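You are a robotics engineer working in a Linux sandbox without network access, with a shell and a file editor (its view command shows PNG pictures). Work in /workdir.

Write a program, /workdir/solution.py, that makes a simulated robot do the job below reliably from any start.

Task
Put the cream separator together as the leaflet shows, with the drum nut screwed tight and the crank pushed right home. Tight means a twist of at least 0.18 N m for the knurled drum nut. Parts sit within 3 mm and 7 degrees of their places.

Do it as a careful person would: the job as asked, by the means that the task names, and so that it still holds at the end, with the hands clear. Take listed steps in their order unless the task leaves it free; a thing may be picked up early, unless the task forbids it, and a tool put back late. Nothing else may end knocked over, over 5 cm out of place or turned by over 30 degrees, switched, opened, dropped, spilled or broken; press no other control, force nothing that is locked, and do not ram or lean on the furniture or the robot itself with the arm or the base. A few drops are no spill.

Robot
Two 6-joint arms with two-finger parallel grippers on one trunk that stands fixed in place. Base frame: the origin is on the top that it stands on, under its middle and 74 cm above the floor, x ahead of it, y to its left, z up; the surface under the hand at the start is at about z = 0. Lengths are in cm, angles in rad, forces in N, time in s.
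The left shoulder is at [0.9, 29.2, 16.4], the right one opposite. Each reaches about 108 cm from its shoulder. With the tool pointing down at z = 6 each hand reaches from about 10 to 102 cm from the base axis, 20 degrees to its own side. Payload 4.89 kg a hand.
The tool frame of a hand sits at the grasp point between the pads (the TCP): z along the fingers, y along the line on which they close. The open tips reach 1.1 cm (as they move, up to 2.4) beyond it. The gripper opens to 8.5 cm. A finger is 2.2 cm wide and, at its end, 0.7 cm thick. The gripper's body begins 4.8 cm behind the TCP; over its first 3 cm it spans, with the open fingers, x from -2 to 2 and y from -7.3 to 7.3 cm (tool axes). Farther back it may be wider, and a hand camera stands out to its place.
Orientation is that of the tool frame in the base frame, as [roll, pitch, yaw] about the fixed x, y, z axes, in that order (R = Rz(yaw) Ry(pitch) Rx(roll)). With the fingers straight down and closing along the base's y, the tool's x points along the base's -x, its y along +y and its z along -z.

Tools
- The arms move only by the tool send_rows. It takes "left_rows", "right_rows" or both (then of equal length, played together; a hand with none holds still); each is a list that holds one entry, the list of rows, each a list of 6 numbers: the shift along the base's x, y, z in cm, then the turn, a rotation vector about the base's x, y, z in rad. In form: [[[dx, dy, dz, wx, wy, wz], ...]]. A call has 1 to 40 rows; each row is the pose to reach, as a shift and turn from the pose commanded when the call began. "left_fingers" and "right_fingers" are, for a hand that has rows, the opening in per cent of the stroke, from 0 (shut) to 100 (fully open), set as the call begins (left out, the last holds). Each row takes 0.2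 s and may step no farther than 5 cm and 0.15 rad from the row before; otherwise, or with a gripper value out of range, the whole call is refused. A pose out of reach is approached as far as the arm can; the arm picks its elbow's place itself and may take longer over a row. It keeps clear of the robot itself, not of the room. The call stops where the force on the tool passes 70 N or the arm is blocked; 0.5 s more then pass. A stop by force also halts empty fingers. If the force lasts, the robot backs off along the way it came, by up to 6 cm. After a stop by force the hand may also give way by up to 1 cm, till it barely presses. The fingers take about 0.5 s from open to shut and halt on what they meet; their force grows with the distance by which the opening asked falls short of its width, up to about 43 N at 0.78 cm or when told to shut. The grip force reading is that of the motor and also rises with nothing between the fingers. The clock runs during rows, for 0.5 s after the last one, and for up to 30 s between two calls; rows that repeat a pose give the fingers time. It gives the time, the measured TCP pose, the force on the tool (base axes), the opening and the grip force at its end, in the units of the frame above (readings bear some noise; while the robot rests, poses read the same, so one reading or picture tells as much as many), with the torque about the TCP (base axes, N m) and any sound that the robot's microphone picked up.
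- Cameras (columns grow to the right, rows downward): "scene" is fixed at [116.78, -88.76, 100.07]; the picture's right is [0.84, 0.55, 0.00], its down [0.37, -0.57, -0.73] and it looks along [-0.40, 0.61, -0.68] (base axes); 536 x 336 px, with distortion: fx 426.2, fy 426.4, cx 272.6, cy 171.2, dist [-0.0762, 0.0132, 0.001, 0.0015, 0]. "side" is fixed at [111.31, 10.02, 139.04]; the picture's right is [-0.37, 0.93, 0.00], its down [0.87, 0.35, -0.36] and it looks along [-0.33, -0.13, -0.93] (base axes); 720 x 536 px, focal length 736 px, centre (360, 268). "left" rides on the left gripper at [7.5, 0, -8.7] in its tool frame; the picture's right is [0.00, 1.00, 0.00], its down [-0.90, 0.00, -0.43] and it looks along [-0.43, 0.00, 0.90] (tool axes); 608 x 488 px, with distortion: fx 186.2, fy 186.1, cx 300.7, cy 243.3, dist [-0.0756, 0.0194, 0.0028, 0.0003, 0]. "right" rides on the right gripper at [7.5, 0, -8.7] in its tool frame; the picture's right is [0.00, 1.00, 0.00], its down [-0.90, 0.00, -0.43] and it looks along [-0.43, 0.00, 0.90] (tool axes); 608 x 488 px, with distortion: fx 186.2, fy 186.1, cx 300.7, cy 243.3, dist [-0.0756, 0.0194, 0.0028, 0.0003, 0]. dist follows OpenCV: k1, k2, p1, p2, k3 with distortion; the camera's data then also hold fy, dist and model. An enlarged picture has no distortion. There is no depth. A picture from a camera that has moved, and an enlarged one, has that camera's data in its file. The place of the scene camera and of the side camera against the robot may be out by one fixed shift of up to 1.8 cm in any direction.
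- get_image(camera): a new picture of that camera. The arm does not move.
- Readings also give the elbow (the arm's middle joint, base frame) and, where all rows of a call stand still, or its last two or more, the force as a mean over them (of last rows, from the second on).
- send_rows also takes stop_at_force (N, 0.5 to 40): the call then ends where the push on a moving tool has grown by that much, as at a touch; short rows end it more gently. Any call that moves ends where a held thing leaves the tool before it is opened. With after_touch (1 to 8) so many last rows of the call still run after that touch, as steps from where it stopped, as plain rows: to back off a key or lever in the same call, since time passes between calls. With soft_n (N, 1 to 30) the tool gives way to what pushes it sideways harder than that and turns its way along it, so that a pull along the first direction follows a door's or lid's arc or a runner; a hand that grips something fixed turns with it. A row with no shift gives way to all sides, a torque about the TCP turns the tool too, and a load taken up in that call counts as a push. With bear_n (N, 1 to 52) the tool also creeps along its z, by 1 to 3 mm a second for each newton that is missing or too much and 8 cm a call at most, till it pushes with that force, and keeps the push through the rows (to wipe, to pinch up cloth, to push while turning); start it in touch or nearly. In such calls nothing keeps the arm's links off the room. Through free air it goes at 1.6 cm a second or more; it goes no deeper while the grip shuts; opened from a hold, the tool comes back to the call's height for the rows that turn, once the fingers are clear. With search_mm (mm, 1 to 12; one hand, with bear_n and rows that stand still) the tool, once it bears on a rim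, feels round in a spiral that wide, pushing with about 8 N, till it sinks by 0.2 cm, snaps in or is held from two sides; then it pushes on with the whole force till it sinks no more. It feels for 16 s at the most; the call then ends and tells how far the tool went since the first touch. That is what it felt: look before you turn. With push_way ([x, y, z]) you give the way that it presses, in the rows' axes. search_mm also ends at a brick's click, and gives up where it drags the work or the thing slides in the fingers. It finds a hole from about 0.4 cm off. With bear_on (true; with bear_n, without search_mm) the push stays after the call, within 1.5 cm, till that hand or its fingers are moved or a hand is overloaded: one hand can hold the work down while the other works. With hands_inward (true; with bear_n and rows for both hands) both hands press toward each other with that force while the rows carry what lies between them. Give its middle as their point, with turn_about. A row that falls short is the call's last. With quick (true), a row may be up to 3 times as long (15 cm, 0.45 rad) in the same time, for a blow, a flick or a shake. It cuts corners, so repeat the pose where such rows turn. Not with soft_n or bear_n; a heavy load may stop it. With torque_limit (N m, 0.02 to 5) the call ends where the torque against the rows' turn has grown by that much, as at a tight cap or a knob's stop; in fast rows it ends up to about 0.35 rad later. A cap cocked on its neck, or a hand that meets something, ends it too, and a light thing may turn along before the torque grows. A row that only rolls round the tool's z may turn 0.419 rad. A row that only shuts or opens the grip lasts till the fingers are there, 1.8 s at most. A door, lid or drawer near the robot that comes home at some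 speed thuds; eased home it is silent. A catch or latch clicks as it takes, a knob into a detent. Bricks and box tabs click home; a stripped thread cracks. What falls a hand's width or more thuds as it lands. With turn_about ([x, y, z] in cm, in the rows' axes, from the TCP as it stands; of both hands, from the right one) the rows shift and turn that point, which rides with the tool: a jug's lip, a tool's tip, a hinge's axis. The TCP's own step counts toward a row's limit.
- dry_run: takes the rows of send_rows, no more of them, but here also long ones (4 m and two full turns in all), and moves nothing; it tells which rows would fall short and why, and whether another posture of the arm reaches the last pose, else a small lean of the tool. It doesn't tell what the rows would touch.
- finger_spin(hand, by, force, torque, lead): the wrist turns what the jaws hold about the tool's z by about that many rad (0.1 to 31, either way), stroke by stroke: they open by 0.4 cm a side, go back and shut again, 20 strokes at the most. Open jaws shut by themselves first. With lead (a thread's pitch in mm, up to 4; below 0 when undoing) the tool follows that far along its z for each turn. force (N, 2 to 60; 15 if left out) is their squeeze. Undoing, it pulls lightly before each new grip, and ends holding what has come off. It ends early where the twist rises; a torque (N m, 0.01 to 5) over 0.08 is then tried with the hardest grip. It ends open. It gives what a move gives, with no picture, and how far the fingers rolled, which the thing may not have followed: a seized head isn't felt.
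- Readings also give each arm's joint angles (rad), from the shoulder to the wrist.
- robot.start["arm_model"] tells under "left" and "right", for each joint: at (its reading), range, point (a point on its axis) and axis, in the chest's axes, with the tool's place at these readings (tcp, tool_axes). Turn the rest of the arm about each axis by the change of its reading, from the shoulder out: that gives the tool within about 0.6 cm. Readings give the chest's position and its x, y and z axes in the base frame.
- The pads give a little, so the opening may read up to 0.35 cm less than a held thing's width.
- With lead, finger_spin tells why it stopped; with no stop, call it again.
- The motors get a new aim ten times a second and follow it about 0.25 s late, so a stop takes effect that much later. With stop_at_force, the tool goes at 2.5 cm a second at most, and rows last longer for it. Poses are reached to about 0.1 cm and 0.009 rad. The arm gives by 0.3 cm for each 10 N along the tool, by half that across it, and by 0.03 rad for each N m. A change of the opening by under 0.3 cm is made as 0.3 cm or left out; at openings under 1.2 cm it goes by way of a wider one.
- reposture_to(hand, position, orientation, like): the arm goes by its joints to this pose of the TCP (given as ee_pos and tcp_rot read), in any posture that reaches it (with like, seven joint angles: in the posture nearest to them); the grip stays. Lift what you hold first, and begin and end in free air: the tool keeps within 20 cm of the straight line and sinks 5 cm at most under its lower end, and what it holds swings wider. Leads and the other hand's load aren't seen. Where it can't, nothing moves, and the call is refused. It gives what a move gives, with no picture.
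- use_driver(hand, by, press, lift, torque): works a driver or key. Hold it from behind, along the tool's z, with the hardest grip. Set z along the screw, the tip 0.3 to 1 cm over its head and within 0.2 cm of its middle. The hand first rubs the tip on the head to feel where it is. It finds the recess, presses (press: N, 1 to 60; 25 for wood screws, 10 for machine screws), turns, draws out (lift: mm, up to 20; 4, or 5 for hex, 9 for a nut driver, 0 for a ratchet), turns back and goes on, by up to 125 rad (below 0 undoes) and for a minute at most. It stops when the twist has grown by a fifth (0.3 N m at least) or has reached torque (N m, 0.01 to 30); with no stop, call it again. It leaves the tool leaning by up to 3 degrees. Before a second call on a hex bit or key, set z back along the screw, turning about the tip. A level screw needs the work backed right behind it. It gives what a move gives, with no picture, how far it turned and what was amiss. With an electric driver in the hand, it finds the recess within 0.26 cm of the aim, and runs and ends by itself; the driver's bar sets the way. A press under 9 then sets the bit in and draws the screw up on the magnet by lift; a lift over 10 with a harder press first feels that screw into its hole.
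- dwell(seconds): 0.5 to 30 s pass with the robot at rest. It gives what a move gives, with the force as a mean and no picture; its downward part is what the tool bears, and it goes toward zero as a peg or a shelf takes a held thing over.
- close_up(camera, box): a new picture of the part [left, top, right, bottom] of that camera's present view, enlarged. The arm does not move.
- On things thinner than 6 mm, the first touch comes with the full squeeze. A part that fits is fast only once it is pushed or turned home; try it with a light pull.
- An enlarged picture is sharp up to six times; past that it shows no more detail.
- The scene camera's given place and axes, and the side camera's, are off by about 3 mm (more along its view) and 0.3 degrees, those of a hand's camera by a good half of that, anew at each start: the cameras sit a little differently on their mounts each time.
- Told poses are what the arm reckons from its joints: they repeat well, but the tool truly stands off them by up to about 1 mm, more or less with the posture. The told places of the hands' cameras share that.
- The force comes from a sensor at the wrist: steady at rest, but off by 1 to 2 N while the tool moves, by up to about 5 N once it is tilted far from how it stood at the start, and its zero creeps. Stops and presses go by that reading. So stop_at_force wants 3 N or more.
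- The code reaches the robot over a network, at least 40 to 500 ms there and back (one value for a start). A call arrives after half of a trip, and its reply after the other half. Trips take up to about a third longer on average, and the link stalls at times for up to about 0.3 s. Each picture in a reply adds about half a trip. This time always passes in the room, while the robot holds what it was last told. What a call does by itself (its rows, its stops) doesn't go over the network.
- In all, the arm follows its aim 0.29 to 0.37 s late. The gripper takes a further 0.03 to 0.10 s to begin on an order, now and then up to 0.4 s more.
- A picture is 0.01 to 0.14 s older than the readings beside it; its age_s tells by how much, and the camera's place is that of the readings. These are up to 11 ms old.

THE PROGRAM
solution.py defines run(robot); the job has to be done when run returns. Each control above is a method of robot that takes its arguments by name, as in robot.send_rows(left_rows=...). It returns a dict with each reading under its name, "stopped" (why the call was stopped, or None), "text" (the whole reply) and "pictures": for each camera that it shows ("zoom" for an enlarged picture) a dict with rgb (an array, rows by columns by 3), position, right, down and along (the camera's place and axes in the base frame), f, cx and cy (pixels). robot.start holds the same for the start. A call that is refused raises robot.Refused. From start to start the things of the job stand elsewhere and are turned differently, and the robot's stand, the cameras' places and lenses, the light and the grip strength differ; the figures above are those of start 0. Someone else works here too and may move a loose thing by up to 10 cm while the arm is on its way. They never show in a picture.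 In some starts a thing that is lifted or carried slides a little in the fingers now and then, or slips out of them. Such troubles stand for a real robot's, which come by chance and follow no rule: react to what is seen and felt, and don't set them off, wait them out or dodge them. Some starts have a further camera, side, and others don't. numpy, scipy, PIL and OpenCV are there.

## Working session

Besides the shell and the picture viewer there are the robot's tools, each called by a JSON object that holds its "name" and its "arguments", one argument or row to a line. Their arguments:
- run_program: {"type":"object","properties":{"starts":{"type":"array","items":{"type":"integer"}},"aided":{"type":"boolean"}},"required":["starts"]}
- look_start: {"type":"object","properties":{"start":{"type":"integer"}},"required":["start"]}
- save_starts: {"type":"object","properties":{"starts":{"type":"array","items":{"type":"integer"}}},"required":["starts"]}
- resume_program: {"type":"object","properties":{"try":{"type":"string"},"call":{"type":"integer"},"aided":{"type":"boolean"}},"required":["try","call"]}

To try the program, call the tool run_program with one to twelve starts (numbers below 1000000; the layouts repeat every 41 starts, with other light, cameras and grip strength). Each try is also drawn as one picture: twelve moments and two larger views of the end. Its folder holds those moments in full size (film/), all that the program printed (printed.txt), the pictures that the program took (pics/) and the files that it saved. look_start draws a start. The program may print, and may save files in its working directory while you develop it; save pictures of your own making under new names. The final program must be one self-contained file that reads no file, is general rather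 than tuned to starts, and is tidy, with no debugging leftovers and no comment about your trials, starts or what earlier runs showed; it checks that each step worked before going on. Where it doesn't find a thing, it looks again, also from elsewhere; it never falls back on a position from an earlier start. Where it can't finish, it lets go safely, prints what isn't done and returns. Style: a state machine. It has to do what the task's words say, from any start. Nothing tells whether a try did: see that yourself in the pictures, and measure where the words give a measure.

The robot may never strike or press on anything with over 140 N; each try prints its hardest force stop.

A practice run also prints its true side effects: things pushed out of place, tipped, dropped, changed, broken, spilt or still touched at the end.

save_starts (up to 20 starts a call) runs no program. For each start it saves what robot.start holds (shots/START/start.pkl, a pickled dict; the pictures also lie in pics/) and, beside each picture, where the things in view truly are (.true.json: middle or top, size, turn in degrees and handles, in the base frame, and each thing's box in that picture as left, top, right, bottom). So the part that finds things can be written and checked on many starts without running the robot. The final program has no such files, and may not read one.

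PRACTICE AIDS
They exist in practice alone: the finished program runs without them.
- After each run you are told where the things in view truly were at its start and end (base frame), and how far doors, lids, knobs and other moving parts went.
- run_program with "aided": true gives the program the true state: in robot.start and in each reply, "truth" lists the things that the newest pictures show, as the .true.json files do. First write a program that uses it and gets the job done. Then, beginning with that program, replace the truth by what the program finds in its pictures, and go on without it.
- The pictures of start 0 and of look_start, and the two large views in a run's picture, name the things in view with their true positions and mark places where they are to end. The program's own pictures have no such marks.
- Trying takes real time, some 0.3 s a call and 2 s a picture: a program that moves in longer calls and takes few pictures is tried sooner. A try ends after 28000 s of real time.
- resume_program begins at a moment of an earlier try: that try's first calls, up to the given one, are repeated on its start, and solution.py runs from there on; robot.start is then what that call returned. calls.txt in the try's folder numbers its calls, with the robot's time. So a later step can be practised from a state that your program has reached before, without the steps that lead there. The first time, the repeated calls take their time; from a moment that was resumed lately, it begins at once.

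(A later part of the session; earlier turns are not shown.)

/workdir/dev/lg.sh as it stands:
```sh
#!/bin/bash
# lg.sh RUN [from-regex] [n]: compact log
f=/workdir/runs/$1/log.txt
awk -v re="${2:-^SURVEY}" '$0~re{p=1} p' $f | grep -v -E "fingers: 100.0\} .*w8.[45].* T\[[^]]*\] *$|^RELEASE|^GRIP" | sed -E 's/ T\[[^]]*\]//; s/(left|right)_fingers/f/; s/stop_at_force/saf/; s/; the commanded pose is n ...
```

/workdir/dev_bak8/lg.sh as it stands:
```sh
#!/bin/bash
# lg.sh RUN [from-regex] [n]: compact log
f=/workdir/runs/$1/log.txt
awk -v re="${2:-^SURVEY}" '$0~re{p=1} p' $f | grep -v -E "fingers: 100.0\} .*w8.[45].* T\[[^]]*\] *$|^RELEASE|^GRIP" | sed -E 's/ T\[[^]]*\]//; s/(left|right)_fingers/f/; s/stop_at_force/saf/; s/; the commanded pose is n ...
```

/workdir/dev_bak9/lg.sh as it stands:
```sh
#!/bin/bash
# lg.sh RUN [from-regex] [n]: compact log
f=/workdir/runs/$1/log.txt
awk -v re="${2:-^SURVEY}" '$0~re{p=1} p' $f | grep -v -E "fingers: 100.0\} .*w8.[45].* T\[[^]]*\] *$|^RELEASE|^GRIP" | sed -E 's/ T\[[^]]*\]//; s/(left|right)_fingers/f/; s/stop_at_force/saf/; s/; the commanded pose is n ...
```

View /tmp/a.png

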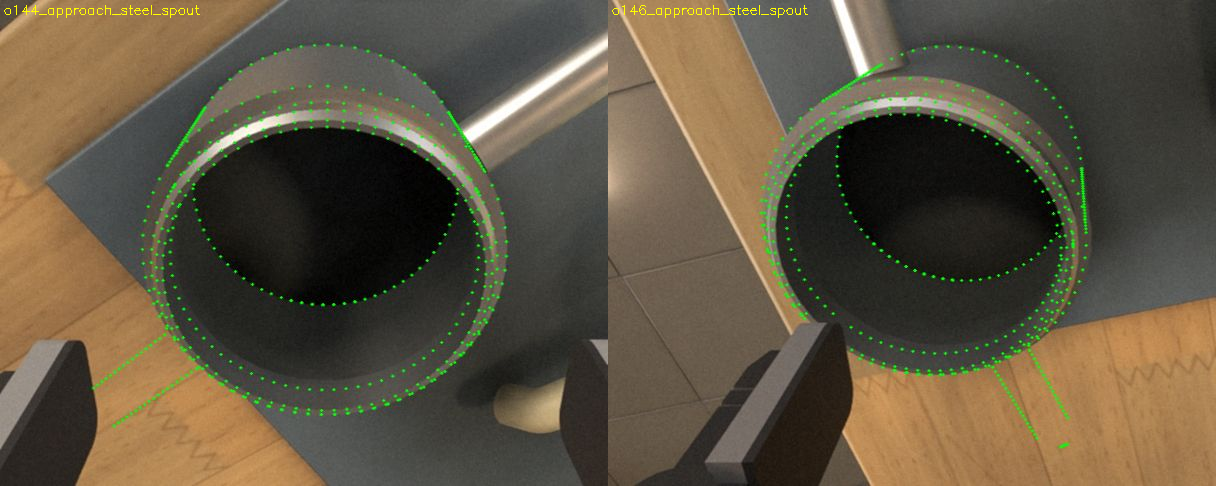

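```bash
cd /workdir/dev; sed -n 200,300p f_find.py; sed -n '/^class Fit/,/^def calibrate/p' c_vis.py; sed -n 23p /workdir/runs/046_start79/log.txt | tr ';' '\n' | grep spout
```

```text
def floor_under(points, things, margin):
    """The height of the bench, or of a tray or mat among things, under each point."""
    height = np.zeros(len(points))
    for thing in things:
        if thing.part in (tray, mat):
            slab, local = thing.shape.pieces[0], thing.pose.inv()(points)[:, :2]
            height[((local > slab.low[:2] - margin) & (local < slab.high[:2] + margin)).all(axis=1)] = slab.high[2]
    return height


class Thing:
    """One thing on the bench."""

    def __init__(self, part, pose, support=1.0):
        self.part, self.shape, self.pose, self.support = part, part.shape, pose, support

    @property
    def middle(self):
        return self.pose(self.shape.middle)

    @property
    def points(self):
        return self.pose(self.shape.points)

    @property
    def bottom(self):
        return float(self.pose(self.shape.hull)[:, 2].min())

    @property
    def top(self):
        return float(self.pose(self.shape.hull)[:, 2].max())

    def sunk(self, known, margin):
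        """How deep it would reach into what lies under it."""
        outline = self.pose(self.shape.hull)
        return float((floor_under(outline, known, -margin) - outline[:, 2]).max())

    def footprint(self):
        return set(map(tuple, np.floor(self.points[:, :2] / 0.7).astype(int).tolist()))


def best_turn(part, pose, views):
    """The pose turned about its axis to where the part's edges show best."""
    turned = [pose @ Pose(R=turn(Z * yaw)) for yaw in np.arange(0, part.period, 0.1)]
    return max(turned, key=lambda p: np.nansum([view.scores(part.shape, p, p.p[:1], p.p[1:2]) for view in views]))


def refine(part, pose, views, free=ANY_WAY):
    """Fits a pose that the scan has found."""
    if part.core:
        pose = best_turn(part, fit_shape(part.core, pose, views, (0.4, 0.4, 0.1, 0, 0, 0), blurs=(0.25, 0.12)).pose, views)
    if part in FIXTURES or part is stand:
        pose, free = Pose(pose.p * [1, 1, 0], pose.R), (0.4, 0.4, 0.03, 0, 0, 0.03)
    fit = fit_shape(part.shape, pose, views, free, blurs=(0.3, 0.15, 0.07))
    return Thing(part, fit.pose, fit.support * (stands_out(part.shape, fit.pose, views) if part in FIXTURES else 1))


def candidates(wanted, views, area, taken, yaws):
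    """What in an area may be one of the wanted things (one entry for each), as they are wont to lie."""
    found = []
    for part in dict.fromkeys(wanted):
        axes = [turn(Z * yaw) for yaw in np.radians(yaws)] if part in FIXTURES else turns(part, part.tilts)
        levels = LEVELS[:1 if part in FIXTURES or part is stand else 3 if part in (seal, disc, brass_cone) else 2]
        poses = [pose for pose in scan(part, views, area, axes, levels) if colour_fits(part, pose, views)]
        found += [refine(part, pose, views) for pose in poses[:2 * wanted.count(part) + 3 + len(yaws) // 8]]
    for holder in [thing.pose(HOLDER) for thing in taken if thing.part is tray and stopper in wanted]:
        if (area[0] < holder[:2]).all() and (holder[:2] < area[1]).all():
            pose = best_turn(stopper, Pose(holder), views)
            found.append(refine(stopper, pose, views, (0.2, 0.2, 0.02, 0.02, 0.02, 0.15)))
    return found


def best_of(things, wanted, taken, support):
    """The best-supported of these things that are wanted and leave room for each other and for those taken."""
    wanted, chosen = list(wanted), []
    covered = [thing.footprint() for thing in taken if thing.part not in FIXTURES]
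    for thing in sorted(things, key=lambda thing: -thing.support):
        ground = thing.footprint()
        if (thing.part in wanted and thing.support > support and -0.8 < thing.bottom < 4
                and all(len(ground & other) < 0.45 * min(len(ground), len(other)) for other in covered)):
            wanted.remove(thing.part)
            chosen.append(thing)
            covered += [] if thing.part in FIXTURES else [ground]
    return chosen


def find(wanted, sights, taken=(), rounds=((0.5, ()), (0.33, ()))):
    """Looks for the wanted things in sights (pairs of views and an area), each round in what is still unexplained.

    A round gives the support that a thing needs and, for fixtures, their headings.
    """
    wanted, found = list(wanted), []
    for support, yaws in rounds:
        known = [thing for thing in [*taken, *found] if thing.part not in FLAT]
        seen = [thing for views, area in sights if wanted
                for thing in candidates(wanted, [view.without(known) for view in views], area, taken, yaws)]
        for thing in best_of(seen, wanted, known, support):
            wanted.remove(thing.part)
            found.append(thing)
    return found
class Fit:
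    """A shape's pose, with the share of its edges that the pictures confirm."""

    def __init__(self, pose, support=0.0, count=0):
        self.pose, self.support, self.count = pose, support, count


def seen_edges(shape, pose, view, others):
    return shape.edges(pose, view.eye, max(6.0 / view.scale(pose(shape.middle)), 0.12), [*view.blinds, *others])


def edge_terms(shape, pose, view, blur, model):
    """Pairs a shape's edges with the picture's: world points, pixel normals, offsets, weights and matches."""
    scale = view.scale(pose(shape.middle))
    points, ways = model
    world = pose(points)
    pixels = view.project(world)
    normals = unit(view.project(world + 0.01 * ways @ pose.R.T) - pixels)[:, ::-1] * [1, -1]
    inside = view.shows(pixels)
    if inside.sum() < 4:
        return None
    world, pixels, normals = world[inside], pixels[inside], normals[inside]
    sigma = max(blur * scale, 0.9)
    offset, clear = view.edge_profiles(pixels, normals, int(np.ceil(2.5 * sigma)))
    like = clear * np.exp(-0.5 * (offset / sigma) ** 2)
    total = like.sum(axis=1)
    return world, normals, (like * offset).sum(axis=1) / (total + 1e-9), total / (total + 0.25) / sigma ** 2, like.max(axis=1)


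def pixel_slopes(view, world, normals):
    """How far each point's image moves along its normal for a shift of the point."""
    q = (world - view.eye) @ view.camera.R
    slopes = np.c_[normals, -(normals * q[:, :2]).sum(axis=1) / q[:, 2]] * (view.f / q[:, 2:])
    return slopes @ view.camera.R.T


def align(shape, pose, views, free, others, blurs, frame):
    """Moves a shape till its edges lie on those of the pictures, from the widest blur to the finest."""
    start, free = pose, np.asarray(free, float)
    support, count = 0.0, 0
    for blur in blurs:
        models = [seen_edges(shape, pose, view, others) for view in views]
        for _ in range(6):
            drift = np.r_[(pose.p - start.p) @ frame, rotvec_of(pose.R @ start.R.T) @ frame] / np.maximum(free, 1e-9)
            H, g, likes = np.eye(6), -drift * (free > 0), [np.zeros(0)]
            for view, model in zip(views, models):
                terms = edge_terms(shape, pose, view, blur, model)
                if terms:
                    world, normals, offset, weight, like = terms
                    slopes = pixel_slopes(view, world, normals)
                    J = np.c_[slopes @ frame, np.cross(world - pose.p, slopes) @ frame] * free
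                    H, g = H + 0.25 * (J.T * weight) @ J, g + 0.25 * J.T @ (weight * offset)
                    likes.append(like)
            step = 1.4 * np.linalg.solve(H, g) * free
            pose = pose.shifted(frame @ step[:3]).turned(turn(frame @ step[3:]))
            likes = np.concatenate(likes)
            support, count = float(likes.mean()) if len(likes) else 0.0, len(likes)
            if np.linalg.norm(step[:3]) + shape.radius * np.linalg.norm(step[3:]) < 0.04 * blur:
                break
    return Fit(pose, support, count)


def fit_shape(shape, pose, views, free, others=(), blurs=WIDE[1:], frame=np.eye(3)):
    """Fits a shape to pictures. free gives how far its pose is in doubt: three shifts and turns in the axes of frame.

    The cameras' places disagree a little, so each picture is lined up by itself for the support of a fine fit.
    """
    fit = align(shape, pose, views, free, others, blurs, frame)
    if len(views) > 1 and blurs[-1] == WIDE[-1] and np.any(free):
        singles = [align(shape, fit.pose, [view], (0.06, 0.06, 0.06, 0, 0, 0), others, WIDE[-2:], frame) for view in views]
        fit.support = np.average([single.support for single in singles], weights=[single.count + 1e-9 for single in singles])
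    return fit


def fit_anew(shape, pose, views, free, others=(), frame=np.eye(3)):
    """The best fit from a pose that may be well off, and from poses strewn round it."""
    best, chance = fit_shape(shape, pose, views, free, others, frame=frame), np.random.default_rng(0)
    for attempt in range(13):
        if best.support > 0.55:
            break
        step = chance.normal(0, np.minimum(1.5 * np.array(free), np.repeat([0.35, 0.15], 3))) * (attempt > 0)
        fit = fit_shape(shape, pose.shifted(frame @ step[:3]).turned(turn(frame @ step[3:])), views, free, others, WIDE, frame)
        best = fit if fit.support > best.support + 0.03 else best
    return best


def calibrate(shape, pose, views):
 cream spout [59.1, 28.96, 1.05] y90 t0.3 0.56
 steel spout [68.72, 40.0, 0.91] y100 t0.6 0.40 missing []
```

```bash
cd /workdir/dev; sed -n '/^class Part/,/^class /p' b_table.py | head -50; sed -n 90,100p b_table.py; W=230 ./lg.sh 046_start79 "^INSPECT steel spout left t=2032" 300 | grep -v "onlook\|fit machine" | sed -n '1,100p' | grep -v " fit .*s0.[0-2]" | cut -c1-200 | grep -n "" | sed -n '18,100p'
```

```text
class Part:
    """A kind of thing: its shape and colour, how it is wont to rest, and its grips.

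    tilts are its turns about its own x as it is wont to lie, rests the turns in which to put it down, best first.
    From a tilt of up to rights it falls upright by itself. period is the turn about its axis that leaves it looking
    the same (0 for a turned part). A thing with a round core is found by that core first.
    """

    def __init__(self, name, shape, colour="plain", grips=(), count=1, tilts=(0,), rests=(np.eye(3),), rights=0,
                 period=0.0, cored=False):
        self.name, self.shape, self.colour, self.grips, self.count = name, shape, colour, grips, count
        self.tilts, self.rests, self.rights, self.period = np.radians(tilts), rests, np.radians(rights), period
        self.core = Shape(shape.pieces[0]) if cored else None

    def at_rest(self, R):
        """Whether the part lies in one of its rests with these axes."""
        return any(R[2] @ rest[2] > 0.97 if self.period else abs(R[2, 2] - rest[2, 2]) < 0.03 for rest in self.rests)


FULL = 2 * np.pi
SLANTS = (15, 30, 45, 55, 65, 80, 95, 110, 125)
LYING = turn(X * np.pi / 2)
ON_SOCKET = turn(-Y * np.arctan2(4.85, 1.5))  # the crank stands on its socket's mouth and its arm's end
CORNERS = [(0, 0.8), (0.55, 0.55), (0.8, 0.3)]


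def by_tube(height):
    """The grip on a spout's tube, which leaves it at this height."""
    return Grip((0, 0, 2.9), 1.3, CORNERS[:2], (20, 35, 50, 70, 90), range(0, 180, 30), cost=3,
                frame=Pose((4.2, 0, height), swing(Z, (4.95, 0, -0.55))))


stand = Part("stand", STAND, "any", period=FULL, cored=True)
tray = Part("tray", TRAY, period=FULL)
mat = Part("mat", MAT, period=np.pi)
leaflet = Part("leaflet", LEAFLET, period=FULL)
tub = Part("tub", TUB, period=np.pi)
pedestal = Part("pedestal", PEDESTAL)
FIXTURES = [tray, mat, leaflet, tub, pedestal]

drum = Part("drum bottom", DRUM, tilts=(0, 40, 107), rights=15, grips=[
    Grip((0, 0, 8.3), 1.2, [(0, 1.5)]), Grip((0, 0, 5.5), 1.2, CORNERS[:2], SLANTS, cost=0.5),
    Grip((0, 0, 1.65), 6.2, CORNERS[:2], SLANTS[2:], cost=2)])
WALL = dict(width=0.5, bites=[(1.1, 0)], leans=(45,), gap=0.4, plumb=True)
seal = Part("seal", SEAL, "red", grips=[Grip((2.82, 0, 0.06), **WALL, spins=range(0, 360, 30), drop=0.4)])
RAISED_WALL = [Grip((2.82, 0, -0.1), **WALL, spins=(spin,), cost=abs(spin) / 30, drop=0.5) for spin in (0, -15, 15)]
ON_RIM = [Grip((3.42, 0, 0.5), 0, [(0, 0)], spins=(0,), gap=0), Grip((0, 3.82, 0.5), 0, [(0, 0)], spins=(-90,), gap=0)]
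BEHIND_RIM = [Grip((-4.05, 0, 0), 0, [(0, 0)], spins=(0,), gap=0), Grip((0, -4.45, 0), 0, [(0, 0)], spins=(-90,), gap=0)]
distributor = Part("distributor", DISTRIBUTOR, rights=40, grips=[
    Grip((0, 0, 3.5), 1.7, [(0, 1.2)]), Grip((0, 0, 3.0), 1.7, CORNERS, SLANTS, cost=0.5)])
    Grip((0, 0, 3.2), 6.0, [(0, 1.0)]), Grip((0, 0, 5.9), 3.0, [(0, 0.35)], cost=1),
    Grip((0, 0, 3.0), 6.0, [(0, 0.8)], SLANTS, cost=1)])
nut = Part("drum nut", NUT, "brass", rights=62, grips=[
    Grip((0, 0, 0.6), 2.9, [(0, 0.35)]), Grip((0, 0, 0.55), 2.9, CORNERS[1:], SLANTS, cost=2)])
steel_spout = Part("steel spout", STEEL_SPOUT, rights=50, period=FULL, cored=True, grips=[
    Grip((0, 0, 5.35), 7.9, [(0, 0.4)]), by_tube(3.5)])
cream_spout = Part("cream spout", CREAM_SPOUT, rights=50, period=FULL, cored=True, grips=[
    Grip((0, 0, 5.45), 4.85, [(0, 0.5)]), Grip((0, 0, 5.45), 4.85, CORNERS[2:], SLANTS[:5], cost=2), by_tube(2.6)])
chamber = Part("float chamber", CHAMBER, rights=45, grips=[Grip((0, 0, 2.2), 5.8, [(0, 0.8)], (0, *SLANTS))])
TO_POUR = Grip((0, 0, 2.2), 5.8, [(0, 1.2)], (62, 70))
milk_float = Part("float", FLOAT, rights=70, grips=[
18: fit steel spout s0.43 n772 d[-0.04,-0.58,1.08] -> [55.84,2.85,16.71] y-74 t3.4  #605
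19:INSERT steel spout left t=2113 c639
20: c640  {saf: 4.0} -> [56.06,3.57,13.36] w7.95 F[-0.3,1.0,0.4] load [55.99,3.36,6.93] y-74 t0.2 
21: c641  {bear_n: 8.0,search_mm: 3.0} -> [56.67,3.91,12.94] w7.95 F[0.2,0.2,7.0] load [56.48,3.64,6.52] y-79 t1.1 the left tool went since the first touch: [0.59,0.32,-0.42]
22: c642  {saf: 6.0} -> [56.78,3.9,13.0] w7.95 F[0.6,-0.9,0.1] load [56.75,3.68,6.57] y-75 t0.3 
23:steel spout: it doesn't go on
24:AIM steel spout left t=2143 c643
25: fit steel spout s0.43 n758 d[-0.05,0.03,0.16] -> [56.63,3.71,16.45] y-75 t1.0  #609
26: fit steel spout s0.43 n758 d[-0.05,0.03,0.75] -> [56.63,3.71,16.45] y-75 t1.0  #610
27: fit steel spout s0.43 n756 d[0.27,1.08,-0.0] -> [56.63,3.71,16.45] y-75 t1.0  #611
28: fit steel spout s0.43 n752 d[-0.38,-1.04,0.1] -> [56.62,3.71,16.46] y-73 t1.0  #612
29:INSERT steel spout left t=2143 c646
30: c647  {saf: 4.0} -> [56.11,3.72,13.23] w7.95 F[0.1,0.7,0.3] load [56.01,3.45,6.96] y-75 t0.3 
31: c648  {bear_n: 8.0,search_mm: 3.0} -> [55.36,4.15,13.25] w7.95 F[0.1,2.0,7.3] load [55.28,3.85,6.98] y-78 t0.3 the left tool went since the first touch: [-0.74,0.44,0.01]
32: c649  {saf: 6.0} -> [55.41,4.2,13.29] w7.95 F[2.0,-2.8,0.3] load [55.33,3.9,7.02] y-75 t0.1 
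33:steel spout: it doesn't go on
34:AIM steel spout left t=2167 c650
35: fit steel spout s0.41 n751 d[0.07,0.16,-0.04] -> [55.16,4.26,16.21] y-71 t1.5  #617
36: fit steel spout s0.41 n759 d[0.08,0.16,0.56] -> [55.17,4.27,16.2] y-77 t1.5  #618
37: fit steel spout s0.41 n749 d[0.36,1.18,-0.2] -> [55.15,4.25,16.22] y-71 t1.5  #619
38: fit steel spout s0.40 n755 d[-0.23,-0.88,-0.08] -> [55.17,4.27,16.21] y-77 t1.5  #620
39:INSERT steel spout left t=2167 c653
40: c654  {saf: 4.0} -> [56.12,3.71,13.11] w7.95 F[1.3,0.5,1.0] load [56.08,3.43,6.81] y-75 t0.3 
41: c655  {bear_n: 8.0,search_mm: 3.0} -> [56.11,3.17,12.47] w7.95 F[0.4,-0.9,6.6] load [55.89,2.98,6.17] y-79 t1.4 the left tool went since the first touch: [-0.03,-0.55,-0.64] | stopped in row 5 (left 
42: c656  {saf: 6.0} -> [56.09,3.07,12.7] w7.95 F[0.4,0.2,1.1] load [55.96,2.86,6.4] y-76 t0.8 
43:steel spout: it doesn't go on
44:SET_DOWN steel spout left t=2189 c657
45: fit steel spout s0.49 n467 d[-0.31,-0.07,0.15] -> [42.21,-22.41,3.08] y32 t2.9  #624
46: fit steel spout s0.48 n470 d[-0.31,-0.07,0.74] -> [42.21,-22.41,3.08] y29 t2.9  #625
47: fit steel spout s0.48 n470 d[0.77,-0.16,0.1] -> [42.21,-22.41,3.08] y29 t2.9  #627
48: c661  {saf: 3.0} -> [42.18,-22.3,7.12] w7.95 F[-1.0,0.8,0.7] load [42.45,-22.39,0.98] y30 t0.4 
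49: c662  {f: 100.0} -> [42.18,-22.3,7.11] w8.51 F[-0.8,0.6,0.7] load [42.45,-22.39,0.97] y30 t0.4 
```

```bash
cd /workdir/dev; sed -n '300,380p' f_find.py;  W=200 ./lg.sh 046_start79 "^SET_DOWN steel spout left t=2189" 260 | grep -v "onlook\| fit " | sed -n '4,70p'
```

```text
    return found


def beside(thing, known):
    """The shapes and poses of the known things that may hide this one."""
    return [(other.shape, other.pose) for other in known if other is not thing and other.part is not leaflet
            and np.linalg.norm(other.middle - thing.middle) < other.shape.radius + thing.shape.radius + 4]


def settle(thing, views, known, blurs=None):
    """Fits a thing that may lie any way. Its support counts for less where the known things hide much of it."""
    views = [view for view in views if view.shows(view.project([thing.middle]), 0)[0]]
    task = thing.shape, thing.pose, views, ANY_WAY, beside(thing, known)
    fit = fit_shape(*task, blurs) if blurs else fit_anew(*task)
    whole = fit_shape(thing.shape, fit.pose, views, np.zeros(6), (), WIDE[-1:])
    thing.pose, thing.support = fit.pose, fit.support * min(1.3 * fit.count / max(whole.count, 1), 1)
    if thing.part in REVERSIBLE and thing.pose.tilt > np.pi / 2:
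        thing.pose = thing.pose.turned(turn(thing.pose.R[:, 0] * np.pi), thing.middle)
    twin = any(other is not thing and np.linalg.norm(other.middle - thing.middle) < 0.4 for other in known if other.part not in FLAT)
    stem = thing.pose(np.outer(np.arange(0.6, 7, 0.05), Z))
    pierces = thing.part is stopper and any(other.shape.distance(other.pose, stem).min() < 0 for other in known if other.part is stand)
    if twin or pierces or thing.sunk(known, 1.0) > 0.6 or not colour_fits(thing.part, thing.pose, views):
        thing.support = 0.0
    return thing


def locate(part, sights, area, known):
    """Where in an area a part may be, lying any way up and perhaps on the known things; best first.

    Each of sights is a list of pictures taken from one place.
    """
    reach, frame = part.shape.radius, (2 * part.shape.radius + 3) * AROUND
    tops = [TopView(sight, 0.0, area + frame) for sight in sights]
    found = candidates([part], [top.without([thing for thing in known if thing.part not in FLAT]) for top in tops], area, known, ())
    under = np.vstack([np.c_[area, (0, 0)], *[thing.points for thing in known if thing.part not in (leaflet, tub)]])
    under = under[((under[:, :2] >= area[0]) & (under[:, :2] <= area[1])).all(axis=1)]
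    for levels in np.arange(32).reshape(-1, 4) * 0.85:
        high = under[under[:, 2] >= levels[0], :2]
        if len(high):
            region = np.array([np.maximum(high.min(axis=0) - reach, area[0]), np.minimum(high.max(axis=0) + reach, area[1])])
            tops = [TopView(sight, levels.mean(), region + frame).unexplained(known) for sight in sights]
            for pose in [pose for pose in scan(part, tops, region, any_turn(part), levels) if colour_fits(part, pose, tops)][:8]:
                if part.core:
                    pose = best_turn(part, fit_shape(part.core, pose, tops, ANY_WAY, blurs=(0.3, 0.15)).pose, tops)
                found.append(Thing(part, pose))
    found = [settle(thing, list(itertools.chain(*sights)), known, (0.3, 0.15, 0.07)) for thing in found]
    found.sort(key=lambda thing: -thing.support)
    return [thing for i, thing in enumerate(found) if not any(
        np.linalg.norm(thing.middle - other.middle) < 0.7 and thing.pose.axis @ other.pose.axis > 0.9 for other in found[:i])]
steel spout: put down to be taken anew
INSPECT steel spout left t=2208 c663
steel spout: it isn't in its place
CHOOSE steel spout left t=2230 c671
 plan left cost 0.46 lean 0 [42.49,-22.39,7.26] j [0.9,0.7,1.3,2.0,1.6,0.6] cpu 0.7
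APPROACH steel spout left t=2230 c671
 plan left cost 0.61 lean 1 [42.32,-22.41,7.2] j [0.9,0.7,1.3,2.0,1.6,-2.3] cpu 10.8
 c678  {saf: 4.0} -> [42.32,-22.44,7.21] w8.51 F[-0.6,0.6,0.3]  
 c679  {f: 0.0} -> [42.32,-22.44,7.24] w8.00 F[-0.6,0.9,0.6]  
CARRY steel spout left t=2276 c680
 plan left cost 0.66 lean 0 [55.89,3.43,12.15] j [0.4,0.4,1.7,2.1,1.6,1.8] cpu 0.9
AIM steel spout left t=2291 c683
FIND_STAND steel spout left t=2291 c684
CARRY steel spout left t=2305 c690
 plan left cost 0.84 lean 0 [44.15,-5.89,12.03] j [0.7,0.4,1.7,2.1,1.6,2.7] cpu 0.3
AIM steel spout left t=2327 c692
SET_DOWN steel spout left t=2327 c695
 c697  {} -> [61.91,0.81,19.44] w7.95 F[0.0,2.1,4.9] load [61.97,1.46,13.12] y59 t4.2 stopped in row 20 (left hand): the force on the tool passed its limit at 76 N (the readings are from after the sto
 c699  {saf: 3.0} -> [61.77,0.79,19.55] w7.95 F[-1.1,0.7,-0.3] load [61.55,1.17,13.22] y60 t9.1 
 c700  {f: 100.0} -> [61.8,0.8,19.56] w8.51 F[-0.6,1.2,0.1] load [61.54,1.14,13.23] y60 t9.5 
steel spout: put down to be taken anew
CHOOSE steel spout left t=2348 c701
 plan left cost 0.62 lean 9 [62.55,1.15,19.42] j [0.4,0.6,1.2,1.6,1.5,0.4] cpu 0.7
APPROACH steel spout left t=2348 c701
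steel spout: it isn't where it was
 plan left cost 0.62 lean 9 [62.55,1.15,19.42] j [0.4,0.6,1.2,1.6,1.5,0.4] cpu 2.2
HUNT steel spout left t=2355 c703
 locate L1 steel spout cpu14: [54.64,3.47,0.25] y-39 t9.7 0.19 ; [54.74,3.3,0.72] y113 t11.9 0.18 ; [55.24,3.09,7.54] y166 t156.7 0.17 
CHOOSE steel spout left t=2372 c709
 plan left cost 0.62 lean 9 [62.55,1.15,19.42] j [0.4,0.6,1.2,1.6,1.5,0.4] cpu 0.0
SEARCH steel spout left t=2372 c709
 locate L2 steel spout cpu41: [58.15,4.03,9.62] y1 t58.2 0.51 ; [58.17,4.02,9.57] y-31 t58.1 0.50 ; [64.29,47.88,12.93] y61 t68.7 0.36 
 steel spout [58.19,4.05,9.56] y-34 t58.2 0.51 missing []
CHOOSE steel spout left t=2443 c725
 plan right cost 7.62 lean 64 [64.85,-0.05,5.99] j [0.2,0.9,1.2,1.3,0.7,0.5] cpu 1.3
APPROACH steel spout right t=2458 c726
 c727  {f: 27.06} -> [68.68,-4.96,9.06] w2.37 F[0.6,-2.7,-3.1]  
 plan right cost 7.04 lean 64 [64.88,-0.0,5.99] j [0.2,0.9,1.2,1.3,0.7,0.6] cpu 7.1
 c731  {f: 27.06} -> [67.43,-3.22,7.96] w2.37 F[0.7,-2.3,-3.0]  
 c732  {saf: 4.0} -> [64.82,0.07,5.95] w2.37 F[1.0,-2.9,-2.9]  
 c733  {f: 0.0} -> [64.82,0.06,5.95] w1.36 F[0.8,-2.7,-2.7]  
CARRY steel spout right t=2488 c734
 plan right cost 0.50 lean 31 [49.63,-10.57,10.19] j [0.2,0.2,2.3,2.8,1.1,0.9] cpu 0.8
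AIM steel spout right t=2497 c736
FIND_STAND steel spout right t=2497 c737
CARRY steel spout right t=2512 c743
 plan right cost 0.60 lean 31 [57.22,-3.53,10.19] j [0.4,0.4,2.0,3.0,1.6,1.8] cpu 0.3
AIM steel spout right t=2534 c745
SET_DOWN steel spout right t=2534 c748
 c751  {saf: 3.0} -> [48.66,-19.48,6.74] w1.36 F[0.8,-1.2,-4.0] load [42.34,-22.33,1.66] y29 t3.1 
 c752  {f: 27.06} -> [48.59,-19.54,6.71] w2.32 F[0.9,-1.0,-3.2] load [42.27,-22.39,1.63] y29 t3.1 
steel spout: put down to be taken anew
HUNT steel spout right t=2549 c753
 recheck float gone 0.03
 locate L3 steel spout cpu14: [42.09,-15.49,0.57] y151 t1.0 0.42 ; [40.27,-16.47,10.86] y25 t158.9 0.18 ; [45.93,-28.86,1.85] y-146 t6.3 0.08 
 locate L4 float cpu6: [49.13,-23.15,0.64] y-1 t0.8 0.49 ; [48.33,-17.31,5.51] y-20 t100.6 0.28 ; [44.6,-30.02,1.56] y-1 t1.5 0.22 
CHOOSE steel spout right t=2619 c771
 plan right cost 0.64 lean 1 [42.22,-15.51,7.16] j [0.3,0.1,2.2,2.3,1.6,-2.1] cpu 0.8
APPROACH steel spout right t=2619 c771
 plan right cost 0.51 lean 0 [42.25,-15.5,7.2] j [0.3,0.1,2.2,2.3,1.6,0.0] cpu 2.8
 c776  {saf: 4.0} -> [42.25,-15.41,7.2] w8.51 F[1.0,-0.9,-0.7]  
 c777  {f: 0.0} -> [42.24,-15.41,7.22] w8.00 F[0.9,-0.6,-0.6]  
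CARRY steel spout right t=2644 c778
 plan right cost 0.54 lean 0 [56.0,3.57,12.0] j [0.5,0.5,1.5,2.0,1.6,-2.1] cpu 0.9
AIM steel spout right t=2655 c780
INSERT steel spout right t=2655 c783
 c784  {saf: 4.0} -> [55.7,3.55,21.75] w8.00 F[1.4,-0.3,-2.1] load [55.91,3.55,15.48] y-75 t0.2 
```

```bash
cd /workdir/dev; for r in /workdir/runs/046_*; do ls $r/o*review_steel* | tail -1; done > /tmp/l; python3 ut.py /tmp/a.png 5 0.55 $(cat /tmp/l); python3 -c "
import cv2;print(cv2.imread('/tmp/a.png').shape)"; sed -n '/^class Onlooker/,/^class /p' e_hand.py; sed -n '/    def look/,/    def /p' e_hand.py | head -30; sed -n '/^class Shape/,/^def \|^class /p' a_geom.py
```

```text
(534, 1670, 3)
class Onlooker:
    """The fixed scene camera. Its told place is off, so each picture is lined up on the machine."""

    def __init__(self, link):
        self.link, self.whole = link, View(link.robot.start["pictures"]["scene"])
        self.error = None  # by how much things seem shifted

    def look(self, point, machine, blinds, others=()):
        """A list of one enlarged picture round a point near the machine, or of none if it can't be lined up."""
        half = self.whole.size / 12
        middle = np.clip(self.whole.project(point + (0 if self.error is None else self.error)), half, self.whole.size - half)
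        box = [int(round(v)) for v in np.r_[middle - half, middle + half]]
        view = View(self.link.call("close_up", camera="scene", box=box)["pictures"]["zoom"])
        told, steps = view.camera, np.arange(-2.8, 2.9, 0.4)

        def line_up(error, free, blurs):
            view.camera, view.blinds = told.shifted(-error), blinds
            fit = fit_shape(machine.shape, machine.pose, [view], np.r_[free, 0, 0, 0], others, blurs, told.R)
            return fit.support * (fit.count > 60), error + fit.pose.p - machine.pose.p

        errors = [self.error]
        if self.error is None:
            errors = [told.R @ (a, b, 0) for a in steps for b in steps]
            errors = sorted(errors, key=lambda error: -line_up(error, (0, 0, 0), (0.15,))[0])[:6]
        support, error = max((line_up(error, (0.2, 0.2, 0.3), (0.15, 0.08, 0.04)) for error in errors), key=lambda fit: fit[0])
        if support < 0.25:
            return []
        view.camera, self.error = told.shifted(-error), error
        return [view]


def pointing_down(position, yaw=0.0):
    return Pose(position, turn(Z * yaw) @ DOWN)


def eased(path, step, turn_step=0.13):
    """Poses for rows along a path, with short rows at both ends."""
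    lengths = [max(np.linalg.norm(b.p - a.p) / step, np.linalg.norm(rotvec_of(b.R @ a.R.T)) / turn_step, 1e-6)
               for a, b in zip(path, path[1:])]
    marks = np.r_[0, np.cumsum(lengths)]
    for count in range(1, 400):
        speeds = np.minimum(np.minimum(np.arange(count) + 1, count - np.arange(count)) * 0.34, 1)
        if speeds.sum() >= marks[-1]:
            break
    poses = []
    for mark in np.cumsum(speeds) / speeds.sum() * marks[-1]:
        i = min(np.searchsorted(marks, mark), len(lengths)) - 1
        poses.append(path[i].toward(path[i + 1], (mark - marks[i]) / lengths[i]))
    return poses


class Link:
    def look(self, points, margin=1.0):
        """An enlarged picture that takes in these points."""
        f, centre, size = self.lens
        q = self.camera.inv()(np.atleast_2d(points))
        depth = np.maximum(q[:, 2:], 3.0)
        pixels, pad = centre + f * q[:, :2] / depth, f * margin / depth
        low, high = np.clip((pixels - pad).min(axis=0), 0, size), np.clip((pixels + pad).max(axis=0), 0, size)
        half = size / 2 * np.clip(((high - low) / size).max(), 1 / 6, 1)
        middle = np.clip((low + high) / 2, half, size - half)
        box = [int(round(v)) for v in np.r_[middle - half, middle + half]]
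        view = View(self.link.call("close_up", camera=self.side, box=box)["pictures"]["zoom"], self.correction)
        view.blinds = self.blinds[:1]
        return view


class Onlooker:
    """The fixed scene camera. Its told place is off, so each picture is lined up on the machine."""

    def __init__(self, link):
    def look(self, point, machine, blinds, others=()):
        """A list of one enlarged picture round a point near the machine, or of none if it can't be lined up."""
        half = self.whole.size / 12
        middle = np.clip(self.whole.project(point + (0 if self.error is None else self.error)), half, self.whole.size - half)
        box = [int(round(v)) for v in np.r_[middle - half, middle + half]]
        view = View(self.link.call("close_up", camera="scene", box=box)["pictures"]["zoom"])
        told, steps = view.camera, np.arange(-2.8, 2.9, 0.4)

        def line_up(error, free, blurs):
class Shape:
    """A rigid thing made of lathes and blocks."""

    def __init__(self, *pieces):
        self.pieces = pieces
        self.points = np.vstack([piece.place(piece.skin(0.5)) for piece in pieces])
        self.hull = self.points[ConvexHull(self.points).vertices]
        self.middle = (self.points.min(axis=0) + self.points.max(axis=0)) / 2
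        self.radius = float(np.linalg.norm(self.points - self.middle, axis=1).max())

    def joined(self, other, pose):
        """This shape with another fixed to it at pose."""
        pieces = [copy.copy(piece) for piece in other.pieces]
        for piece in pieces:
            piece.place = pose @ piece.place
        return Shape(*self.pieces, *pieces)

    def hides(self, pose, points, eye):
        hidden = np.zeros(len(points), bool)
        sight, gap = unit(eye - points), pose(self.middle) - points
        near = np.linalg.norm(np.cross(gap, sight), axis=1) < self.radius + 0.1
        for piece in self.pieces if near.any() else ():
            back = (pose @ piece.place).inv()
            hidden[near] |= piece.hides(back(points[near]), back(eye))
        return hidden

    def distance(self, pose, points):
        return np.min([piece.distance((pose @ piece.place).inv()(points)) for piece in self.pieces], axis=0)

    def edges(self, pose, eye, step, others=()):
        """Points and directions (in the thing's frame) of the edges that an eye sees."""
        points, ways, lifted = [], [], []
        for piece in self.pieces:
            e = piece.edges((pose @ piece.place).inv()(eye), step)
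            points.append(piece.place(e[:, :3]))
            ways.append(e[:, 3:6] @ piece.place.R.T)
            lifted.append(pose(piece.place(e[:, :3] + 0.012 * e[:, 6:])))
        points, ways, lifted = np.vstack(points), np.vstack(ways), np.vstack(lifted)
        seen = ~self.hides(pose, lifted, eye)
        for shape, where in others:
            seen[seen] = ~shape.hides(where, lifted[seen], eye)
        return points[seen], ways[seen]
```

View /tmp/a.png

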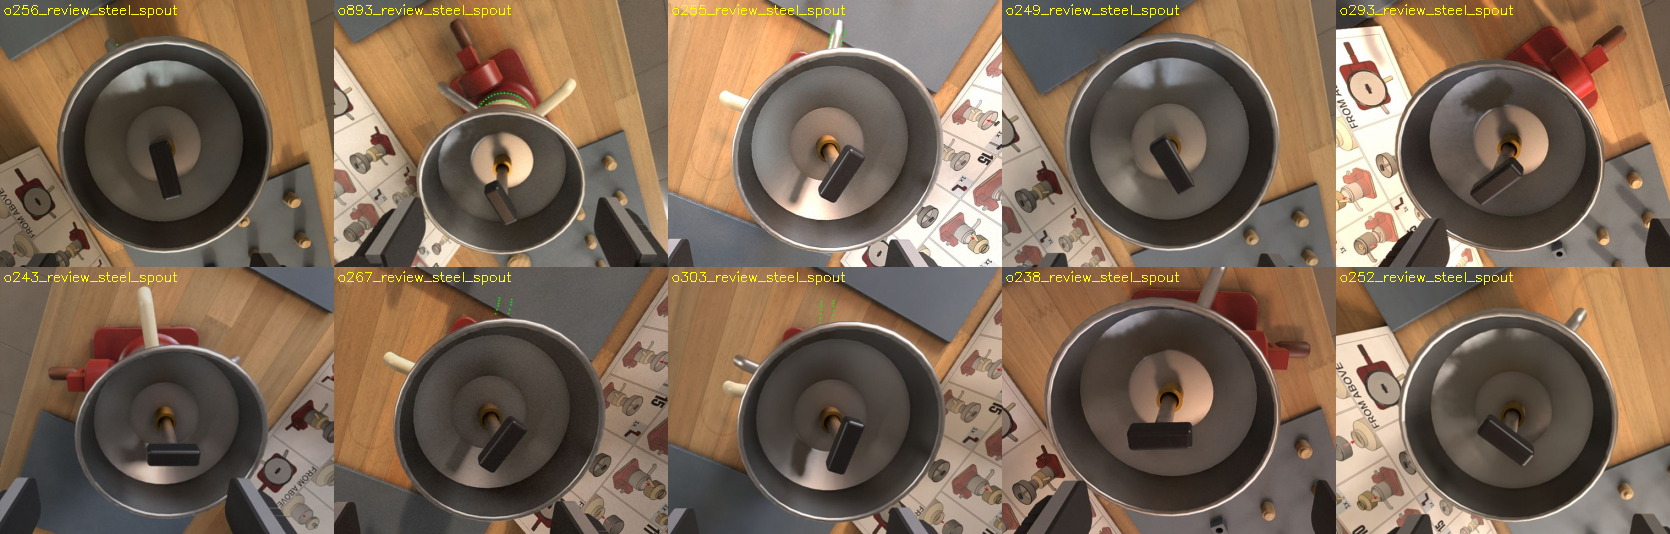

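```bash
cd /workdir/dev; for r in /workdir/runs/046_*; do ls $r/o*approach_steel* | head -1; done > /tmp/l; for r in /workdir/runs/046_*; do ls $r/o*approach_cream* | head -1; done >> /tmp/l; python3 ut.py /tmp/a.png 5 0.5 $(cat /tmp/l)
```

```text
(no output)
```

View /tmp/a.png

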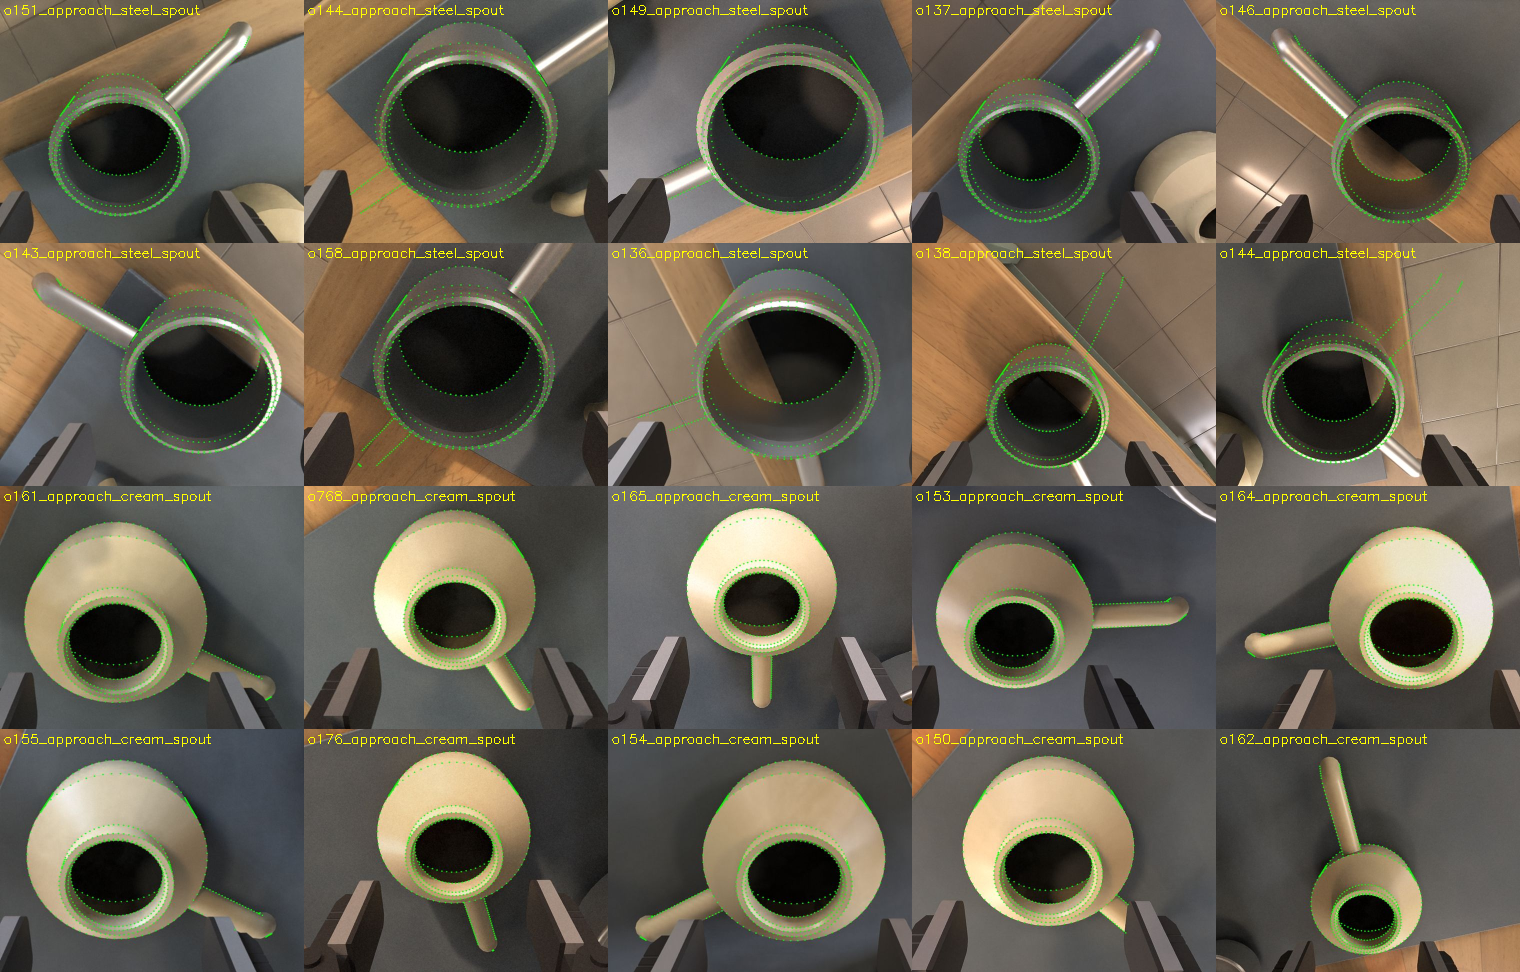

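```bash
cd /workdir/dev; sed -n '/^class View/,/^class Fit/p' c_vis.py; sed -n '/def blinds/,/+4p/p' e_hand.py | head -8; cat /workdir/runs/046_start79/pics/341_zoom.json; grep -n "^def rod" -A6 a_geom.py b_parts.py; sed -n 75,80p b_parts.py; ls -d /workdir/runs/04* | tr '\n' ' '
```

```text
class View:
    """An enlarged picture (these have no distortion) and the place of its camera."""

    def __init__(self, picture, correction=None, known=None):
        self.rgb = np.ascontiguousarray(picture["rgb"])
        right, along = unit(picture["right"]), unit(picture["along"])
        right = unit(right - along * (right @ along))
        self.camera = Pose(picture["position"], np.c_[right, np.cross(along, right), along])
        if correction is not None:
            self.camera = self.camera @ correction
        self.f, self.centre = float(picture["f"]), np.array([picture["cx"], picture["cy"]], float) - PIXEL_MIDDLE
        self.size = np.array(self.rgb.shape[1::-1])
        self.known = np.ones(self.rgb.shape[:2], bool) if known is None else known
        self.blinds = []  # shapes and poses that hide a part of the picture

    def tone(self):
        return cv2.GaussianBlur(cv2.sqrt(self.rgb + np.float32(8)), (0, 0), 0.8)

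    def grain(self):
        slope = np.linalg.norm(self.tone[::4, 2::4] - self.tone[::4, :-2:4], axis=2) / 2
        return float(np.quantile(np.r_[slope[self.known[::4, 2::4]], 1], 0.4)) + 0.02

    @property
    def eye(self):
        return self.camera.p

    def project(self, points):
        q = (np.asarray(points, float) - self.camera.p) @ self.camera.R
        return self.centre + self.f * q[..., :2] / np.maximum(q[..., 2:], 1e-3)

    def rays(self, pixels):
        q = (np.asarray(pixels, float) - self.centre) / self.f
        return np.concatenate([q, np.ones_like(q[..., :1])], -1) @ self.camera.R.T

    def on_plane(self, pixels, height):
        rays = self.rays(pixels)
        return self.eye + rays * (height - self.eye[2]) / rays[..., 2:]

    def scale(self, point):
        """Pixels to the cm at this point."""
        return self.f / max((point - self.eye) @ self.camera.axis, 1.0)

    def shows(self, pixels, margin=3):
        inside = ((pixels >= margin) & (pixels <= self.size - 1 - margin)).all(axis=-1)
        column, row = np.moveaxis(np.clip(pixels, 0, self.size - 1).astype(int), -1, 0)
        return inside & self.known[row, column]

    def sample(self, image, pixels):
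        pixels = np.asarray(pixels, np.float32)
        flat = pixels.reshape(len(pixels), -1, 2)
        values = cv2.remap(image, flat, None, cv2.INTER_LINEAR, borderMode=cv2.BORDER_REPLICATE)
        return values.reshape(pixels.shape[:-1] + image.shape[2:])

    def edge_profiles(self, pixels, normals, reach):
        """How clear an edge is (0 to 1) at each whole step of -reach..reach pixels along the normals."""
        along = normals[:, ::-1] * [1, -1]
        grid = (pixels[:, None, None] + np.arange(-reach - 2, reach + 3)[:, None, None] * normals[:, None, None]
                + np.array([-2.0, 0.0, 2.0])[:, None] * along[:, None, None])
        tone = self.sample(self.tone, grid)
        mean = tone.mean(axis=2)
        across = np.linalg.norm(mean[:, 2:] - mean[:, :-2], axis=2) / 2
        lengthwise = np.linalg.norm(tone[:, 1:-1, 2] - tone[:, 1:-1, 0], axis=2) / 4
        before, here, after = across[:, :-2], across[:, 1:-1], across[:, 2:]
        peak = (here > before) & (here >= after)
        offset = np.arange(-reach, reach + 1) + 0.5 * (after - before) / np.maximum(2 * here - before - after, 1e-6) * peak
        strength = np.maximum(here - 1.5 * lengthwise[:, 1:-1] - self.grain, 0)
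        return offset, peak * strength / (strength + 2.5 * self.grain)


class Fit:
    def blinds(self):
        """What of this arm may hide things from a camera."""
        return [(gripper(self.opening), self.pose), (Balls(*self.arm.links(self.joints)), Pose())]

    @property
    def load(self):
        """The pose of the held thing."""
        return self.pose @ self.hold
{"position": [52.13, 10.07, 29.24], "right": [0.8629, 0.5054, 0.0003], "down": [0.4558, -0.7783, 0.4317], "along": [0.2185, -0.3724, -0.902], "f": 1091.3, "cx": 296.1, "cy": 305.4, "age_s": 0.117}b_parts.py:8:def rod(a, b, radius):
b_parts.py-9-    a, b = np.array(a, float), np.array(b, float)
b_parts.py-10-    length = np.linalg.norm(b - a)
b_parts.py-11-    return Lathe([(0, 0), (radius, 0), (radius, length), (0, length)], Pose(a, swing(Z, b - a)), plain=(1, 2))
b_parts.py-12-
b_parts.py-13-
b_parts.py-14-def link(a, b, width, thickness):
CREAM_SPOUT = Shape(
    Lathe([(4.11, 0), (4.3, 0), (4.3, 3.55), (2.42, 4.85), (2.42, 5.92), (2.18, 5.92), (2.06, 5.77), (2.06, 4.85),
           (4.01, 3.45), (4.01, 0.15), (4.11, 0)], plain=(8,)),
    rod((4.2, 0, 2.6), (9.15, 0, 2.05), 0.68), rod((9.15, 0, 2.05), (10.1, 0, 1), 0.68))
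CHAMBER = Shape(Lathe([(0, 0), (1.85, 0), (2.03, 0.3), (2.03, 0.7), (2.9, 0.7), (2.9, 3.18), (2.78, 3.3), (2.6, 3.3),
                       (2.6, 1), (0, 1)], plain=(2,)))
/workdir/runs/040_start9 /workdir/runs/041_start5 /workdir/runs/041_start9 /workdir/runs/042_start42 /workdir/runs/042_start46 /workdir/runs/042_start50 /workdir/runs/042_start51 /workdir/runs/042_start53 /workdir/runs/042_start54 /workdir/runs/042_start56 /workdir/runs/042_start57 /workdir/runs/042_start58 /workdir/runs/042_start59 /workdir/runs/043_start54 /workdir/runs/044_start43 /workdir/runs/044_start45 /workdir/runs/044_start47 /workdir/runs/044_start49 /workdir/runs/044_start52 /workdir/runs/044_start54 /workdir/runs/044_start55 /workdir/runs/044_start56 /workdir/runs/044_start60 /workdir/runs/044_start63 /workdir/runs/045_start64 /workdir/runs/045_start65 /workdir/runs/045_start67 /workdir/runs/045_start68 /workdir/runs/045_start70 /workdir/runs/045_start71 /workdir/runs/045_start73 /workdir/runs/045_start74 /workdir/runs/045_start76 /workdir/runs/045_start77 /workdir/runs/046_start78 /workdir/runs/046_start79 /workdir/runs/046_start80 /workdir/runs/046_start82 /workdir/runs/046_start83 /workdir/runs/046_start85 /workdir/runs/046_start87 /workdir/runs/046_start89 /workdir/runs/046_start91 /workdir/runs/046_start93 
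```

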